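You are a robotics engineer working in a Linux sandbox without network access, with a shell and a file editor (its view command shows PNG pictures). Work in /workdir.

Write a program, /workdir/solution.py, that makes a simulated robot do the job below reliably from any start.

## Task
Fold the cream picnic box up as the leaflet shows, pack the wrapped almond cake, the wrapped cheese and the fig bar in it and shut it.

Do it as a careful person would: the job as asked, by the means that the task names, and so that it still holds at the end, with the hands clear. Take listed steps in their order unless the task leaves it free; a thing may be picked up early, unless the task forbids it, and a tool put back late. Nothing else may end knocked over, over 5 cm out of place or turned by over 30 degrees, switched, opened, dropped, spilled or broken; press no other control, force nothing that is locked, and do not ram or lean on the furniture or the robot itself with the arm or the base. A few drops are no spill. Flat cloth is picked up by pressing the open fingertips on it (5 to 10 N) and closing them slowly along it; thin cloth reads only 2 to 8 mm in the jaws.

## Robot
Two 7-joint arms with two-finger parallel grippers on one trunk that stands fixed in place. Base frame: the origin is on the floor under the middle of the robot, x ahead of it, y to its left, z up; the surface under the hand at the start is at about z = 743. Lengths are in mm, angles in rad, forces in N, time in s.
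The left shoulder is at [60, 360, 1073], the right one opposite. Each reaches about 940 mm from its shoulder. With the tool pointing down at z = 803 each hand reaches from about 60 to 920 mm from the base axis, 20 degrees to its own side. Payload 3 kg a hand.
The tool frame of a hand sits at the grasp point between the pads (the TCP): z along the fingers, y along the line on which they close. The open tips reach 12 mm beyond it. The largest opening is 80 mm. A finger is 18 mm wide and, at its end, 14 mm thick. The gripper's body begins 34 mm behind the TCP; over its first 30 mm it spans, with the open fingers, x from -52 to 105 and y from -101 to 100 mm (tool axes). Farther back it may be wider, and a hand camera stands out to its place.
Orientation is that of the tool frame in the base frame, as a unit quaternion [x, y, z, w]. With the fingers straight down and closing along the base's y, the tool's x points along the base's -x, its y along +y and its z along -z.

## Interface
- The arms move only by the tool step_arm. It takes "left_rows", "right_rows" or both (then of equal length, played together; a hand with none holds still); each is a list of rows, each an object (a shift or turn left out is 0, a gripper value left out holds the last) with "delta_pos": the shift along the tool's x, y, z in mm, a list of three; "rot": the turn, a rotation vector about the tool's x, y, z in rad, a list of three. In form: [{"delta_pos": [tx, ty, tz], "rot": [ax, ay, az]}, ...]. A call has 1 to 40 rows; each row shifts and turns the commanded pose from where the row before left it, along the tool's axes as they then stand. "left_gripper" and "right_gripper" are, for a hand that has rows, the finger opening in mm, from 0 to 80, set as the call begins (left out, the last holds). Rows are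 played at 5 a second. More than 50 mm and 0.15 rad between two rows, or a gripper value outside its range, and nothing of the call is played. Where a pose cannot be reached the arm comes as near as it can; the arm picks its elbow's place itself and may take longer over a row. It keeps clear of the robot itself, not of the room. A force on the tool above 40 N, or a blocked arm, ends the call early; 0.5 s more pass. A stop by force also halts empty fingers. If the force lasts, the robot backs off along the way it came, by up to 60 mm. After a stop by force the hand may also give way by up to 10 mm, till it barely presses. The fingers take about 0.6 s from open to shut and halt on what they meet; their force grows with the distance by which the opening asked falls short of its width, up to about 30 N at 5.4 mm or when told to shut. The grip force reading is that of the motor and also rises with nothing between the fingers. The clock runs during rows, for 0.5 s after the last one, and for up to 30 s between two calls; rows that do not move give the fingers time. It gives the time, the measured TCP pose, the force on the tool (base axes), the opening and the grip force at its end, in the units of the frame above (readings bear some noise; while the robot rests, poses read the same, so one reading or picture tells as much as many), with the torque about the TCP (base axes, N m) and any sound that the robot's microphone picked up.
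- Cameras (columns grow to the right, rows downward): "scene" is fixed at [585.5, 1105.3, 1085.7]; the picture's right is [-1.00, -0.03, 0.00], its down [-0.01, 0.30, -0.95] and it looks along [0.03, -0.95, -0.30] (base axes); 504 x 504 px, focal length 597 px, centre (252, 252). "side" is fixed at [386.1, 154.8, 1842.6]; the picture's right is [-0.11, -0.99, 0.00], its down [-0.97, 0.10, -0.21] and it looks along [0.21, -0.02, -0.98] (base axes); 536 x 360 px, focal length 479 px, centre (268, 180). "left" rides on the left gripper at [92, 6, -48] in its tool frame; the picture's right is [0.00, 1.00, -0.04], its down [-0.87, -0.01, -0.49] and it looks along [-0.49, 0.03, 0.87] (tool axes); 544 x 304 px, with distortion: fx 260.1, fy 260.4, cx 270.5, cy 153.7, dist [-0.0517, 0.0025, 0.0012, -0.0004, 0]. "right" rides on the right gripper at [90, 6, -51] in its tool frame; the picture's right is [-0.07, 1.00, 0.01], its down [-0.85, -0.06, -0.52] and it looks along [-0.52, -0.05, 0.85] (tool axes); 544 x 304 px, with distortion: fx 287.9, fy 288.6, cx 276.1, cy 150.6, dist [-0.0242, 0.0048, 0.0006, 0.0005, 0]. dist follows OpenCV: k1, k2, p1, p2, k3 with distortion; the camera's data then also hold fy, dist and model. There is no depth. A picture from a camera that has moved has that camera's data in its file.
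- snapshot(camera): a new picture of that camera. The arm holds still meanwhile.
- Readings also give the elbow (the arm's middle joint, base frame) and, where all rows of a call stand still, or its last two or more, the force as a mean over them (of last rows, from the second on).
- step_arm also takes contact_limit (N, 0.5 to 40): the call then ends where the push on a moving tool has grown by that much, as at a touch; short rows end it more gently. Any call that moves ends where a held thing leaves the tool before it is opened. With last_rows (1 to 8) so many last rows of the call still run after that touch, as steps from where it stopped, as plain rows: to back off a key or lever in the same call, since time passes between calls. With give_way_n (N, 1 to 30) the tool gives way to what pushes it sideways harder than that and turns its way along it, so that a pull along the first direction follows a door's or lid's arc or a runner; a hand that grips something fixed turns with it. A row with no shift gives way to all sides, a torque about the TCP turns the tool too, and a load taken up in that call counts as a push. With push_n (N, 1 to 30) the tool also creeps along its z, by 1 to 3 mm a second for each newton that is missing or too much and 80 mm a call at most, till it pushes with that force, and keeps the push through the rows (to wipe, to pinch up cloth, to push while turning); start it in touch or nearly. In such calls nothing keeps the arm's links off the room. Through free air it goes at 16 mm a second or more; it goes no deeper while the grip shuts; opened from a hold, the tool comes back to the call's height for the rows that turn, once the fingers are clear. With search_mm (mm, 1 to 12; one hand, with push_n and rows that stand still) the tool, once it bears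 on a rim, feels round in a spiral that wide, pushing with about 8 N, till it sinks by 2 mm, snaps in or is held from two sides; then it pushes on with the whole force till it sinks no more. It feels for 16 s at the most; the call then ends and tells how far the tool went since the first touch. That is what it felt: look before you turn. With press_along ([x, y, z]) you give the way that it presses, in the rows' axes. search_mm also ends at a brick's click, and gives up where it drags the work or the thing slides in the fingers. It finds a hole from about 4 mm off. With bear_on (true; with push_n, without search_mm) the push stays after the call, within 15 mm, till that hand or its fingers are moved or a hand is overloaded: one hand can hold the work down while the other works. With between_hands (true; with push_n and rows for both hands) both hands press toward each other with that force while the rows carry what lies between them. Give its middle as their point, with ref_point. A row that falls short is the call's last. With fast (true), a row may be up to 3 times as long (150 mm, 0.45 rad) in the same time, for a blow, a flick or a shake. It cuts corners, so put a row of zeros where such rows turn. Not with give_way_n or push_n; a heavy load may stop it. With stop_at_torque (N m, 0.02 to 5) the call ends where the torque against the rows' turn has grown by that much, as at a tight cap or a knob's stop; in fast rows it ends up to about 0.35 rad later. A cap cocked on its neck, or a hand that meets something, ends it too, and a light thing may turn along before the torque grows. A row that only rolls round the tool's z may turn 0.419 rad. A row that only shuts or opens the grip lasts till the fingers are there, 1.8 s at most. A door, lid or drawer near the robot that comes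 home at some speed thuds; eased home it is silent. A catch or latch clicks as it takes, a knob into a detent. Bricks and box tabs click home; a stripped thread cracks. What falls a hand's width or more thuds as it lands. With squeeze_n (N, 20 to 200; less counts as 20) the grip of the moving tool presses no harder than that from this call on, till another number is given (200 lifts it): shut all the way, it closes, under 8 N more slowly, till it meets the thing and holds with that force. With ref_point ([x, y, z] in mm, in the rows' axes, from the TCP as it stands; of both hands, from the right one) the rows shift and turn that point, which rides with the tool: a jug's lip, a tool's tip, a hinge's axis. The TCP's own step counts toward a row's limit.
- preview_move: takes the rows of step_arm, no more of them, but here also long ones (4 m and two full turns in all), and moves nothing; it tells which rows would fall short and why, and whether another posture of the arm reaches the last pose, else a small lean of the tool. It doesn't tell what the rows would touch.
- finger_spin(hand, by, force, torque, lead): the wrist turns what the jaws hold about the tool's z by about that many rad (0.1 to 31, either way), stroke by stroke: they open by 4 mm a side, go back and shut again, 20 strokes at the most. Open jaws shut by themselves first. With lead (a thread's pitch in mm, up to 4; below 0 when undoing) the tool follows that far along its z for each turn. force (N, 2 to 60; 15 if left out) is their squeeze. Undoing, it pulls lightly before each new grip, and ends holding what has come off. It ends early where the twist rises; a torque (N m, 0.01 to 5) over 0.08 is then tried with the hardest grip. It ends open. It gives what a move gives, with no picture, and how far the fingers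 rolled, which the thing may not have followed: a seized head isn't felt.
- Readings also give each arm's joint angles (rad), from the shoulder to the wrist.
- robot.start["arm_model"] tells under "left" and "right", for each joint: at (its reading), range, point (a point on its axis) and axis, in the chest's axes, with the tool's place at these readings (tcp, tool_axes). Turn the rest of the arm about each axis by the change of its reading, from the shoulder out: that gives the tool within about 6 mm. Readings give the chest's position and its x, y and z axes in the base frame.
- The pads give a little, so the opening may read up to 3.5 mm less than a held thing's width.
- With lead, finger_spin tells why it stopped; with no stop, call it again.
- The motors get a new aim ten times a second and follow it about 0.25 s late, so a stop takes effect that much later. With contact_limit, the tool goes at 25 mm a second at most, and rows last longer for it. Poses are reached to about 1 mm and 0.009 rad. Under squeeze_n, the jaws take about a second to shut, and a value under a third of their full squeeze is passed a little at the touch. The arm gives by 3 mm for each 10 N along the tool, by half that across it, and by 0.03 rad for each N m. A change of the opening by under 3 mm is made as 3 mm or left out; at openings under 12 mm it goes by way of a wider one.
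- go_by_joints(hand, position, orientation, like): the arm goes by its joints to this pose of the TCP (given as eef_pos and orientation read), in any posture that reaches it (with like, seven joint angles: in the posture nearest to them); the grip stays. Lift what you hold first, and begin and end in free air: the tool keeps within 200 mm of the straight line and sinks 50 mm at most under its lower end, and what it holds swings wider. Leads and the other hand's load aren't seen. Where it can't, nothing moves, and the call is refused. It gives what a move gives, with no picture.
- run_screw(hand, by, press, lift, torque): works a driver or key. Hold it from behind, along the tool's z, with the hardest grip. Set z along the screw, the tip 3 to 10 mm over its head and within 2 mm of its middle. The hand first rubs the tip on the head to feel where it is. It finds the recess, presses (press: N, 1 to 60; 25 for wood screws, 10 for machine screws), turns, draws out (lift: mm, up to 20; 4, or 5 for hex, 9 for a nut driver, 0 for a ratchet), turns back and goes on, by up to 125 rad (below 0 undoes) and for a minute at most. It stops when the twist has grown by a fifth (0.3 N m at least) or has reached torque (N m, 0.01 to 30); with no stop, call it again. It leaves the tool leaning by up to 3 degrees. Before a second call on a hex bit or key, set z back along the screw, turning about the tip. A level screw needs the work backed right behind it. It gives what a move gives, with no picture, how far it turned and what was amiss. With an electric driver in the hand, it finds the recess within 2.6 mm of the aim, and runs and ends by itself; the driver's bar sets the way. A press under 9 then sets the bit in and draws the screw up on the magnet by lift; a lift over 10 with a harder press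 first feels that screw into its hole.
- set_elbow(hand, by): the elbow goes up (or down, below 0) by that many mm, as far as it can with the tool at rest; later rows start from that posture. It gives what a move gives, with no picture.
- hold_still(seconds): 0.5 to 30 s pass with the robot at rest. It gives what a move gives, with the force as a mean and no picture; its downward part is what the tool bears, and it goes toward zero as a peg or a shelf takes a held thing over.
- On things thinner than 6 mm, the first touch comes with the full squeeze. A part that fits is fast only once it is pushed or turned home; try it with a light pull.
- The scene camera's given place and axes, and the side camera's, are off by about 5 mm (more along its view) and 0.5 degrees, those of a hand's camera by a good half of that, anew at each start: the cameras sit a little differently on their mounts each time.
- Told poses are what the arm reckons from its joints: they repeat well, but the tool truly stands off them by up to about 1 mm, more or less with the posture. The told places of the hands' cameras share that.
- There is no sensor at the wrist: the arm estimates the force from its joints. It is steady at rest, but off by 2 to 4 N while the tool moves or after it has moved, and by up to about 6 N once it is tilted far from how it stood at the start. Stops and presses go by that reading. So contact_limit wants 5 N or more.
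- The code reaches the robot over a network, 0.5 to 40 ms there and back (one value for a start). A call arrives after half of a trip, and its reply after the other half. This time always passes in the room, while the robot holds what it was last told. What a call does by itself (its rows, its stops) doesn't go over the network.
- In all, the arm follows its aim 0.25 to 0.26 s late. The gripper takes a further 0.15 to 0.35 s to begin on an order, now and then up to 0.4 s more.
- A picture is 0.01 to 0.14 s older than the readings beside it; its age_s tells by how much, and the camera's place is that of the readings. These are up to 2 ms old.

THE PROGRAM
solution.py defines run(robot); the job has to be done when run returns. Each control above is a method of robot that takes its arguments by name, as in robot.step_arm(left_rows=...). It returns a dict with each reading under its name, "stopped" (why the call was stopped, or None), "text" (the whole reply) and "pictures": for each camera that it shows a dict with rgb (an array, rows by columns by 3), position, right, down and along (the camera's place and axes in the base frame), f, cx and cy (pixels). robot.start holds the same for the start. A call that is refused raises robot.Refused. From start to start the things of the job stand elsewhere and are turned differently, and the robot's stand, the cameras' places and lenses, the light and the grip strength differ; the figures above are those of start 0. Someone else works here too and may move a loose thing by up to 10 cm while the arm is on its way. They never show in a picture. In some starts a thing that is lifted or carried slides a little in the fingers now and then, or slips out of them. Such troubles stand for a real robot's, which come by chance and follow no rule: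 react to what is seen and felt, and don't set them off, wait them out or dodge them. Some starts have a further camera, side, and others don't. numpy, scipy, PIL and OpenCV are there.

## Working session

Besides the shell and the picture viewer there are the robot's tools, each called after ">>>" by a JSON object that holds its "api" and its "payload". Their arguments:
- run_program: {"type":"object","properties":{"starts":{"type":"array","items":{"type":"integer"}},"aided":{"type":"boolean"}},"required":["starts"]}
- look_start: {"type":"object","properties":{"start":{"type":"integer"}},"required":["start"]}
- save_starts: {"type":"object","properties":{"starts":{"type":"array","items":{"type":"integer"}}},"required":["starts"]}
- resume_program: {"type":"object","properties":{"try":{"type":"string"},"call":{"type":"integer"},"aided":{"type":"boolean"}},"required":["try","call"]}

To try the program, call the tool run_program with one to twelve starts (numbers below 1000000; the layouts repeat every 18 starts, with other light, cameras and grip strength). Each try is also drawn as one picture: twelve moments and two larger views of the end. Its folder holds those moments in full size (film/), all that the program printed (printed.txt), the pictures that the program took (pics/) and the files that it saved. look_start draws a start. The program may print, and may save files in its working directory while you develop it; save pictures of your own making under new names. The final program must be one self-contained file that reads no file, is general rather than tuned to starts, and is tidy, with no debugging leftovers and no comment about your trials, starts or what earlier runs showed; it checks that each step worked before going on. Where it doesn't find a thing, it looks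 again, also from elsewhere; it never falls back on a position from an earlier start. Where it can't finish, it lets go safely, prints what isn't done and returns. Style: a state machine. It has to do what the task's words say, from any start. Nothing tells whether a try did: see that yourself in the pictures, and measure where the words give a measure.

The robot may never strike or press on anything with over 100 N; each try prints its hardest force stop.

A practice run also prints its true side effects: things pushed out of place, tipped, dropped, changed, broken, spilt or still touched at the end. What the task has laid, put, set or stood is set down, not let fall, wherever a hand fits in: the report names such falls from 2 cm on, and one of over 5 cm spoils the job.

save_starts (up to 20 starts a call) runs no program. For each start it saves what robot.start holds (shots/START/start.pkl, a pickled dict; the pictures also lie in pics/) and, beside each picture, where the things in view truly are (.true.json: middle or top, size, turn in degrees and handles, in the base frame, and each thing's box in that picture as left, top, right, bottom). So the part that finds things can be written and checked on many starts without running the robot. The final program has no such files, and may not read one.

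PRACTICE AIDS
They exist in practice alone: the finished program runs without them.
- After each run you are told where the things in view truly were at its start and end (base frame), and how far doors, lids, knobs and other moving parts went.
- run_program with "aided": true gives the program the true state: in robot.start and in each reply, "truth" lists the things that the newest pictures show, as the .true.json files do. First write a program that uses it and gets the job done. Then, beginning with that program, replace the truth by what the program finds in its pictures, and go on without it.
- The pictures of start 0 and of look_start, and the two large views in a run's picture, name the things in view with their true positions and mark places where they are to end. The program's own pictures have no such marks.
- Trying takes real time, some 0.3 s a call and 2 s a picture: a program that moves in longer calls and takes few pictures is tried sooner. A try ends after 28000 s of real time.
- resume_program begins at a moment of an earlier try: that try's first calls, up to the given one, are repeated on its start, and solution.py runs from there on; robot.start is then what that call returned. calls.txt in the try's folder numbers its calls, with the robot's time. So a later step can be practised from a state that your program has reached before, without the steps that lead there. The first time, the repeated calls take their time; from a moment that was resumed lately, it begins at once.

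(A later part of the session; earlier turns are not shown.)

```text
truly, at the start (base frame, mm): cream picnic box middle [686.0, 230.0, 744.0], turned 11.0 degrees; wrapped almond cake middle [654.0, -210.0, 764.0], turned -56.0 degrees; cream picnic box inside top [686.0, 232.0, 746.0], turned 11.0 degrees; wrapped cheese middle [689.0, -133.0, 763.0], turned 117.0 degrees; fig bar middle [738.0, -76.0, 762.0], turned -31.0 degrees; cream picnic box left side middle [566.0, 207.0, 744.0], turned to 0.0 degrees (shut 90.0, open 0.0); cream picnic box left back ear middle [542.0, 331.0, 744.0], turned to 0.0 degrees (shut 90.0, open 0.0); cream picnic box left front ear middle [591.0, 82.0, 744.0], turned to -0.0 degrees (shut 90.0, open 0.0); picnic serving board middle [694.0, -152.0, 748.0], turned 143.0 degrees; cream picnic box back wall middle [662.0, 355.0, 744.0], turned to -0.0 degrees (shut 90.0, open 0.0); cream picnic box left lid wing middle [528.0, 457.0, 744.0], turned to 0.0 degrees (shut 90.0, open 0.0); cream picnic box front wall middle [711.0, 105.0, 744.0], turned to -0.0 degrees (shut 90.0, open 0.0); cream picnic box wall top middle [716.0, 77.0, 744.0], turned to -0.0 degrees (shut 90.0, open 0.0); cream picnic box inner wall middle [721.0, 49.0, 744.0], turned to 0.0 degrees (shut 90.0, open 0.0); cream picnic box lid middle [639.0, 475.0, 744.0], turned to 0.0 degrees (shut 90.0, open 0.0); cream picnic box right side middle [806.0, 253.0, 744.0], turned to 0.0 degrees (shut 90.0, open 0.0)
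truly, at the end (base frame, mm): cream picnic box middle [499.0, 302.0, 744.0], turned 3.0 degrees; wrapped almond cake middle [654.0, -210.0, 764.0], turned -56.0 degrees; cream picnic box inside top [498.0, 304.0, 746.0], turned 3.0 degrees; wrapped cheese middle [689.0, -133.0, 763.0], turned 117.0 degrees; fig bar middle [738.0, -76.0, 762.0], turned -31.0 degrees; cream picnic box left front ear middle [403.0, 169.0, 769.0], turned to -0.1 degrees (shut 90.0, open 0.0); cream picnic box left side middle [396.0, 297.0, 769.0], turned to 76.4 degrees (shut 90.0, open 0.0); cream picnic box front wall middle [505.0, 175.0, 744.0], turned to 0.0 degrees (shut 90.0, open 0.0); cream picnic box right front ear middle [610.0, 180.0, 768.0], turned to -0.6 degrees (shut 90.0, open 0.0); cream picnic box wall top middle [507.0, 146.0, 744.0], turned to 0.4 degrees (shut 90.0, open 0.0); cream picnic box right side middle [603.0, 307.0, 769.0], turned to 70.9 degrees (shut 90.0, open 0.0); cream picnic box inner wall middle [508.0, 118.0, 745.0], turned to 0.2 degrees (shut 90.0, open 0.0); cream picnic box left back ear middle [419.0, 393.0, 776.0], turned to 96.6 degrees (shut 90.0, open 0.0); cream picnic box right back ear middle [571.0, 403.0, 778.0], turned to 93.0 degrees (shut 90.0, open 0.0); picnic serving board middle [694.0, -152.0, 748.0], turned 143.0 degrees; cream picnic box back wall middle [492.0, 429.0, 744.0], turned to -0.0 degrees (shut 90.0, open 0.0)
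truly, parts that move: cream picnic box left side turns from 90 (shut) to 0 (open) degrees: 0 at the start, 0 to 132.9 on the way, 76.4 at the end; cream picnic box left back ear turns from 90 (shut) to 0 (open) degrees: 0 at the start, 0 to 162.4 on the way, 96.6 at the end; cream picnic box left front ear turns from 90 (shut) to 0 (open) degrees: -0 at the start, -0.1 to 0.4 on the way, -0.1 at the end; cream picnic box back wall turns from 90 (shut) to 0 (open) degrees: -0 at the start, -0.8 to 1.6 on the way, -0 at the end; cream picnic box left lid wing turns from 90 (shut) to 0 (open) degrees: 0 at the start, 0 to 0.1 on the way, 0.1 at the end; cream picnic box front wall turns from 90 (shut) to 0 (open) degrees: -0 at the start, -0 to 1 on the way, 0 at the end; cream picnic box wall top turns from 90 (shut) to 0 (open) degrees: -0 at the start, -0 to 0.5 on the way, 0.4 at the end; cream picnic box inner wall turns from 90 (shut) to 0 (open) degrees: 0 at the start, 0 to 0.3 on the way, 0.2 at the end
Not done: folding the box, packing the almond cake, packing the cheese, packing the fig bar, shutting the lid

start 18021: the program ran to its end; ended at 859 s after 545 calls; force stops 0; side effects: none; picture: runs/088_start18021/film.png
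truly, at the start (base frame, mm): cream picnic box middle [482.0, 212.0, 741.0], turned 6.0 degrees; wrapped almond cake middle [440.0, -116.0, 760.0], turned -125.0 degrees; cream picnic box inside top [482.0, 214.0, 742.0], turned 6.0 degrees; wrapped cheese middle [520.0, -169.0, 758.0], turned -46.0 degrees; fig bar middle [561.0, -233.0, 757.0], turned -134.0 degrees; picnic serving board middle [510.0, -172.0, 744.0], turned 50.0 degrees; cream picnic box right back ear middle [591.0, 351.0, 741.0], turned to 0.0 degrees (shut 90.0, open 0.0); cream picnic box right side middle [603.0, 225.0, 741.0], turned to 0.0 degrees (shut 90.0, open 0.0); picnic box leaflet middle [819.0, 354.0, 872.0], turned -70.0 degrees; cream picnic box back wall middle [469.0, 339.0, 741.0], turned to -0.0 degrees (shut 90.0, open 0.0); cream picnic box inner wall middle [500.0, 29.0, 741.0], turned to 0.0 degrees (shut 90.0, open 0.0); cream picnic box wall top middle [498.0, 57.0, 741.0], turned to -0.0 degrees (shut 90.0, open 0.0); cream picnic box right lid wing middle [568.0, 475.0, 741.0], turned to 0.0 degrees (shut 90.0, open 0.0); cream picnic box lid middle [457.0, 460.0, 741.0], turned to 0.0 degrees (shut 90.0, open 0.0); cream picnic box front wall middle [495.0, 86.0, 741.0], turned to -0.0 degrees (shut 90.0, open 0.0); cream picnic box right front ear middle [616.0, 98.0, 741.0], turned to -0.0 degrees (shut 90.0, open 0.0)
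truly, at the end (base frame, mm): cream picnic box middle [579.0, 145.0, 741.0], turned 32.0 degrees; wrapped almond cake middle [534.0, 152.0, 753.0], turned -58.0 degrees; cream picnic box inside top [578.0, 146.0, 742.0], turned 32.0 degrees; wrapped cheese middle [595.0, 190.0, 751.0], turned 122.0 degrees; cream picnic box wall top middle [631.0, 61.0, 792.0], turned to 79.2 degrees (shut 90.0, open 0.0); cream picnic box front wall middle [633.0, 58.0, 766.0], turned to 89.5 degrees (shut 90.0, open 0.0); cream picnic box back wall middle [525.0, 232.0, 766.0], turned to 87.6 degrees (shut 90.0, open 0.0); cream picnic box inner wall middle [629.0, 64.0, 768.0], turned to 99.9 degrees (shut 90.0, open 0.0); cream picnic box lid flap middle [626.0, 68.0, 769.0], turned to 86.9 degrees (shut 90.0, open 0.0); cream picnic box left back ear middle [469.0, 192.0, 766.0], turned to 89.7 degrees (shut 90.0, open 0.0); cream picnic box left front ear middle [573.0, 25.0, 766.0], turned to 89.6 degrees (shut 90.0, open 0.0); cream picnic box right front ear middle [688.0, 96.0, 766.0], turned to 89.6 degrees (shut 90.0, open 0.0); cream picnic box lid middle [575.0, 151.0, 791.0], turned to 92.9 degrees (shut 90.0, open 0.0); cream picnic box left lid wing middle [499.0, 99.0, 771.0], turned to 89.7 degrees (shut 90.0, open 0.0); cream picnic box left side middle [497.0, 94.0, 766.0], turned to 89.3 degrees (shut 90.0, open 0.0); cream picnic box right lid wing middle [655.0, 196.0, 771.0], turned to 90.0 degrees (shut 90.0, open 0.0)
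truly, parts that move: cream picnic box right back ear turns from 90 (shut) to 0 (open) degrees: 0 at the start, -0.1 to 159.9 on the way, 89.6 at the end; cream picnic box right side turns from 90 (shut) to 0 (open) degrees: 0 at the start, 0 to 134.2 on the way, 89.3 at the end; cream picnic box back wall turns from 90 (shut) to 0 (open) degrees: -0 at the start, -1.3 to 90.5 on the way, 87.6 at the end; cream picnic box inner wall turns from 90 (shut) to 0 (open) degrees: 0 at the start, 0 to 114.6 on the way, 99.9 at the end; cream picnic box wall top turns from 90 (shut) to 0 (open) degrees: -0 at the start, -0 to 97.7 on the way, 79.2 at the end; cream picnic box right lid wing turns from 90 (shut) to 0 (open) degrees: 0 at the start, 0 to 156.8 on the way, 90 at the end; cream picnic box lid turns from 90 (shut) to 0 (open) degrees: 0 at the start, -5.4 to 92.9 on the way, 92.9 at the end; cream picnic box front wall turns from 90 (shut) to 0 (open) degrees: -0 at the start, -1.1 to 90.7 on the way, 89.5 at the end

start 18023: the program ran to its end; ended at 889 s after 561 calls; force stops 0; side effects: none; picture: runs/088_start18023/film.png
truly, at the start (base frame, mm): cream picnic box middle [572.0, 83.0, 740.0], turned 5.0 degrees; wrapped almond cake middle [694.0, -378.0, 759.0], turned 104.0 degrees; cream picnic box inside top [572.0, 85.0, 741.0], turned 5.0 degrees; wrapped cheese middle [599.0, -372.0, 758.0], turned -83.0 degrees; fig bar middle [537.0, -355.0, 758.0], turned 90.0 degrees; cream picnic box back wall middle [561.0, 210.0, 740.0], turned to -0.0 degrees (shut 90.0, open 0.0); cream picnic box right side middle [694.0, 94.0, 740.0], turned to 0.0 degrees (shut 90.0, open 0.0); cream picnic box right back ear middle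 [683.0, 220.0, 740.0], turned to 0.0 degrees (shut 90.0, open 0.0); cream picnic box left side middle [450.0, 73.0, 740.0], turned to 0.0 degrees (shut 90.0, open 0.0); cream picnic box front wall middle [583.0, -43.0, 740.0], turned to -0.0 degrees (shut 90.0, open 0.0); cream picnic box left back ear middle [439.0, 199.0, 740.0], turned to 0.0 degrees (shut 90.0, open 0.0); cream picnic box right front ear middle [705.0, -33.0, 740.0], turned to -0.0 degrees (shut 90.0, open 0.0); cream picnic box wall top middle [586.0, -72.0, 740.0], turned to -0.0 degrees (shut 90.0, open 0.0); cream picnic box lid middle [550.0, 332.0, 740.0], turned to 0.0 degrees (shut 90.0, open 0.0); cream picnic box right lid wing middle [662.0, 345.0, 740.0], turned to 0.0 degrees (shut 90.0, open 0.0); cream picnic box inner wall middle [588.0, -100.0, 740.0], turned to 0.0 degrees (shut 90.0, open 0.0)
truly, at the end (base frame, mm): cream picnic box middle [578.0, 143.0, 740.0], turned 32.0 degrees; wrapped almond cake middle [533.0, 152.0, 752.0], turned 122.0 degrees; cream picnic box inside top [577.0, 145.0, 741.0], turned 32.0 degrees; wrapped cheese middle [594.0, 190.0, 750.0], turned -58.0 degrees; fig bar middle [622.0, 114.0, 750.0], turned 32.0 degrees; cream picnic box wall top middle [630.0, 60.0, 792.0], turned to 78.8 degrees (shut 90.0, open 0.0); cream picnic box back wall middle [523.0, 230.0, 766.0], turned to 87.6 degrees (shut 90.0, open 0.0); cream picnic box front wall middle [632.0, 57.0, 766.0], turned to 89.6 degrees (shut 90.0, open 0.0); cream picnic box inner wall middle [628.0, 63.0, 767.0], turned to 100.3 degrees (shut 90.0, open 0.0); cream picnic box lid flap middle [626.0, 67.0, 768.0], turned to 86.7 degrees (shut 90.0, open 0.0); cream picnic box left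 back ear middle [468.0, 190.0, 766.0], turned to 89.7 degrees (shut 90.0, open 0.0); cream picnic box right front ear middle [687.0, 96.0, 766.0], turned to 89.6 degrees (shut 90.0, open 0.0); cream picnic box left front ear middle [573.0, 24.0, 766.0], turned to 89.6 degrees (shut 90.0, open 0.0); cream picnic box lid middle [574.0, 149.0, 790.0], turned to 93.1 degrees (shut 90.0, open 0.0); cream picnic box left lid wing middle [498.0, 98.0, 770.0], turned to 91.0 degrees (shut 90.0, open 0.0); picnic box leaflet middle [924.0, 21.0, 871.0], turned -104.0 degrees
truly, parts that move: cream picnic box back wall turns from 90 (shut) to 0 (open) degrees: -0 at the start, -1 to 90.6 on the way, 87.6 at the end; cream picnic box right side turns from 90 (shut) to 0 (open) degrees: 0 at the start, 0 to 134.7 on the way, 89.4 at the end; cream picnic box right back ear turns from 90 (shut) to 0 (open) degrees: 0 at the start, -0.6 to 159.4 on the way, 89.6 at the end; cream picnic box left side turns from 90 (shut) to 0 (open) degrees: 0 at the start, 0 to 132.6 on the way, 89.4 at the end; cream picnic box front wall turns from 90 (shut) to 0 (open) degrees: -0 at the start, -0 to 91.1 on the way, 89.6 at the end; cream picnic box left back ear turns from 90 (shut) to 0 (open) degrees: 0 at the start, 0 to 162.7 on the way, 89.7 at the end; cream picnic box right front ear turns from 90 (shut) to 0 (open) degrees: -0 at the start, -0.6 to 130.1 on the way, 89.6 at the end; cream picnic box wall top turns from 90 (shut) to 0 (open) degrees: -0 at the start, -0 to 98 on the way, 78.8 at the end

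start 18026: the program ran to its end; ended at 947 s after 606 calls; force stops 0; side effects: none; picture: runs/088_start18026/film.png
truly, at the start (base frame, mm): cream picnic box middle [568.0, 99.0, 734.0], turned 54.0 degrees; wrapped almond cake middle [467.0, -218.0, 755.0], turned 70.0 degrees; cream picnic box inside top [567.0, 100.0, 735.0], turned 54.0 degrees; wrapped cheese middle [536.0, -253.0, 753.0], turned 157.0 degrees; fig bar middle [605.0, -256.0, 752.0], turned 101.0 degrees; cream picnic box right side middle [641.0, 197.0, 734.0], turned to 0.0 degrees (shut 90.0, open 0.0); cream picnic box front wall middle [670.0, 23.0, 734.0], turned to -0.0 degrees (shut 90.0, open 0.0); cream picnic box back wall middle [466.0, 175.0, 734.0], turned to -0.0 degrees (shut 90.0, open 0.0); cream picnic box left side middle [495.0, 1.0, 734.0], turned to 0.0 degrees (shut 90.0, open 0.0); picnic serving board middle [543.0, -235.0, 738.0], turned 91.0 degrees; cream picnic box wall top middle [693.0, 6.0, 734.0], turned to -0.0 degrees (shut 90.0, open 0.0); cream picnic box right front ear middle [743.0, 121.0, 734.0], turned to -0.0 degrees (shut 90.0, open 0.0); cream picnic box right back ear middle [539.0, 272.0, 734.0], turned to 0.0 degrees (shut 90.0, open 0.0); cream picnic box inner wall middle [716.0, -11.0, 734.0], turned to 0.0 degrees (shut 90.0, open 0.0); cream picnic box left front ear middle [598.0, -75.0, 734.0], turned to -0.0 degrees (shut 90.0, open 0.0); cream picnic box left back ear middle [393.0, 76.0, 734.0], turned to 0.0 degrees (shut 90.0, open 0.0)
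truly, at the end (base frame, mm): cream picnic box middle [579.0, 147.0, 734.0], turned 33.0 degrees; wrapped almond cake middle [534.0, 154.0, 746.0], turned 123.0 degrees; wrapped cheese middle [595.0, 193.0, 744.0], turned -56.0 degrees; fig bar middle [624.0, 118.0, 743.0], turned 33.0 degrees; cream picnic box wall top middle [633.0, 64.0, 786.0], turned to 78.6 degrees (shut 90.0, open 0.0); cream picnic box back wall middle [522.0, 233.0, 759.0], turned to 87.6 degrees (shut 90.0, open 0.0); cream picnic box front wall middle [635.0, 62.0, 759.0], turned to 89.6 degrees (shut 90.0, open 0.0); cream picnic box inner wall middle [631.0, 68.0, 761.0], turned to 100.4 degrees (shut 90.0, open 0.0); cream picnic box lid flap middle [628.0, 71.0, 761.0], turned to 86.6 degrees (shut 90.0, open 0.0); cream picnic box left front ear middle [576.0, 27.0, 760.0], turned to 89.6 degrees (shut 90.0, open 0.0); cream picnic box left back ear middle [468.0, 192.0, 760.0], turned to 89.7 degrees (shut 90.0, open 0.0); cream picnic box right front ear middle [689.0, 102.0, 760.0], turned to 89.6 degrees (shut 90.0, open 0.0); cream picnic box lid middle [575.0, 153.0, 783.0], turned to 93.2 degrees (shut 90.0, open 0.0); cream picnic box right lid wing middle [653.0, 200.0, 763.0], turned to 91.1 degrees (shut 90.0, open 0.0); cream picnic box right side middle [660.0, 200.0, 759.0], turned to 89.4 degrees (shut 90.0, open 0.0); cream picnic box left lid wing middle [499.0, 99.0, 763.0], turned to 88.8 degrees (shut 90.0, open 0.0)
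truly, parts that move: cream picnic box right side turns from 90 (shut) to 0 (open) degrees: 0 at the start, 0 to 134.5 on the way, 89.4 at the end; cream picnic box front wall turns from 90 (shut) to 0 (open) degrees: -0 at the start, -0 to 90.5 on the way, 89.6 at the end; cream picnic box back wall turns from 90 (shut) to 0 (open) degrees: -0 at the start, -1.8 to 90.6 on the way, 87.6 at the end; cream picnic box left side turns from 90 (shut) to 0 (open) degrees: 0 at the start, 0 to 134.1 on the way, 89.4 at the end; cream picnic box wall top turns from 90 (shut) to 0 (open) degrees: -0 at the start, -0 to 96.8 on the way, 78.6 at the end; cream picnic box right front ear turns from 90 (shut) to 0 (open) degrees: -0 at the start, -0.4 to 131 on the way, 89.6 at the end; cream picnic box right back ear turns from 90 (shut) to 0 (open) degrees: 0 at the start, -0.4 to 161.9 on the way, 89.7 at the end; cream picnic box inner wall turns from 90 (shut) to 0 (open) degrees: 0 at the start, 0 to 117.7 on the way, 100.4 at the end
```

```bash
cd /workdir && ls && cat runs/088_start18018/printed.txt && ls runs/088_start18018 runs/088_start18018/pics && cat runs/088_start18018/calls.txt | tail -90
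```

```text
av.py
b.py
bs.pkl
bs.py
bs0.py
bs1.pkl
bs1.py
bs2.py
bs3.py
bs4.py
cam.py
cheese9016.png
cheese9016b.png
cw.py
e.py
e.sh
e1.py
ed.py
ev.sh
f1.py
f2.py
fb.py
final_082.py
final_085.py
final_088.py
fo.py
fv.py
g1.py
g2.py
g3.py
g4.py
g5.py
g6.py
gv.py
h1.py
hv.py
jv.py
kin.py
l.sh
lf.py
lib0.py
lib1.py
lk.py
m1.py
m2.py
mk.py
mv.py
ortho_all.py
pics
pv.py
q.py
qv.py
runs
s1.py
s2.py
s3.py
s4.py
sh.py
shots
slip7210.png
solution.py
src
src_058
src_062
src_064
src_065
src_069
src_075
src_078
src_082
start0
sv.py
t.py
t1.py
t10.py
t11.py
t12.py
t2.py
t3.py
t4.py
t5.py
t6.py
t7.py
t8.py
t9.py
truth.py
tv.py
v
v1.py
v2.py
v3.py
v4.py
vl.py
w1.py
x1.py
x2.py
x3.py
x4.py
x5.py
x6.py
x7.py
x8.py
Not done: folding the box, packing the almond cake, packing the cheese, packing the fig bar, shutting the lid
runs/088_start18018:
calls.txt
film
film.png
pics
printed.txt
solution.py

runs/088_start18018/pics:
000_left.json
000_left.png
000_right.json
000_right.png
000_scene.json
000_scene.png
000_side.json
000_side.png
001_scene.json
001_scene.png
005_left.json
005_left.png
007_right.json
007_right.png
008_scene.json
008_scene.png
011_left.json
011_left.png
013_right.json
013_right.png
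014_scene.json
014_scene.png
019_scene.json
019_scene.png
043_left.json
043_left.png
046_right.json
046_right.png
047_scene.json
047_scene.png
052_scene.json
052_scene.png
068_left.json
068_left.png
070_right.json
070_right.png
071_scene.json
071_scene.png
073_scene.json
073_scene.png
093_left.json
093_left.png
095_right.json
095_right.png
096_scene.json
096_scene.png
098_scene.json
098_scene.png
111_left.json
111_left.png
113_right.json
113_right.png
114_scene.json
114_scene.png
116_scene.json
116_scene.png
129_left.json
129_left.png
131_right.json
131_right.png
132_scene.json
132_scene.png
134_scene.json
134_scene.png
148_left.json
148_left.png
150_right.json
150_right.png
151_scene.json
151_scene.png
44 79.3 s step_arm
45 80.6 s step_arm
46 85.6 s step_arm
47 88.9 s step_arm
48 93.5 s hold_still
49 96.0 s step_arm
50 97.9 s step_arm
51 101.1 s step_arm
52 102.5 s go_by_joints
53 103.5 s hold_still
54 103.6 s snapshot
55 104.6 s hold_still
56 104.7 s snapshot
57 104.7 s snapshot
58 107.5 s step_arm
59 107.5 s snapshot
60 109.8 s step_arm
61 111.1 s step_arm
62 115.0 s step_arm
63 121.4 s step_arm
64 125.9 s hold_still
65 129.1 s step_arm
66 132.8 s step_arm
67 138.9 s step_arm
68 143.5 s hold_still
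69 146.4 s step_arm
70 147.6 s step_arm
71 149.5 s step_arm
72 151.0 s step_arm
73 152.1 s hold_still
74 152.1 s snapshot
75 153.2 s hold_still
76 153.2 s snapshot
77 153.2 s snapshot
78 155.9 s step_arm
79 156.0 s snapshot
80 158.2 s step_arm
81 159.6 s step_arm
82 161.1 s step_arm
83 167.2 s step_arm
84 171.8 s hold_still
85 174.7 s step_arm
86 176.1 s step_arm
87 177.8 s step_arm
88 180.1 s step_arm
89 181.1 s hold_still
90 181.2 s snapshot
91 182.2 s hold_still
92 182.2 s snapshot
93 182.3 s snapshot
94 185.1 s step_arm
95 185.2 s snapshot
96 188.1 s step_arm
97 189.6 s step_arm
98 191.3 s step_arm
99 197.5 s step_arm
100 202.0 s hold_still
101 204.9 s step_arm
102 206.1 s step_arm
103 207.8 s step_arm
104 209.4 s step_arm
105 210.4 s hold_still
106 210.4 s snapshot
107 211.5 s hold_still
108 211.5 s snapshot
109 211.6 s snapshot
110 214.3 s step_arm
111 214.3 s snapshot
112 216.5 s step_arm
113 217.9 s step_arm
114 219.6 s step_arm
115 225.7 s step_arm
116 230.2 s hold_still
117 233.2 s step_arm
118 234.3 s step_arm
119 236.2 s step_arm
120 237.9 s step_arm
121 239.8 s go_by_joints
122 240.9 s hold_still
123 240.9 s snapshot
124 241.9 s hold_still
125 242.0 s snapshot
126 242.0 s snapshot
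127 243.7 s step_arm
128 245.7 s step_arm
129 246.4 s step_arm
130 248.1 s step_arm
131 251.5 s step_arm
132 254.6 s step_arm
133 256.6 s go_by_joints
```

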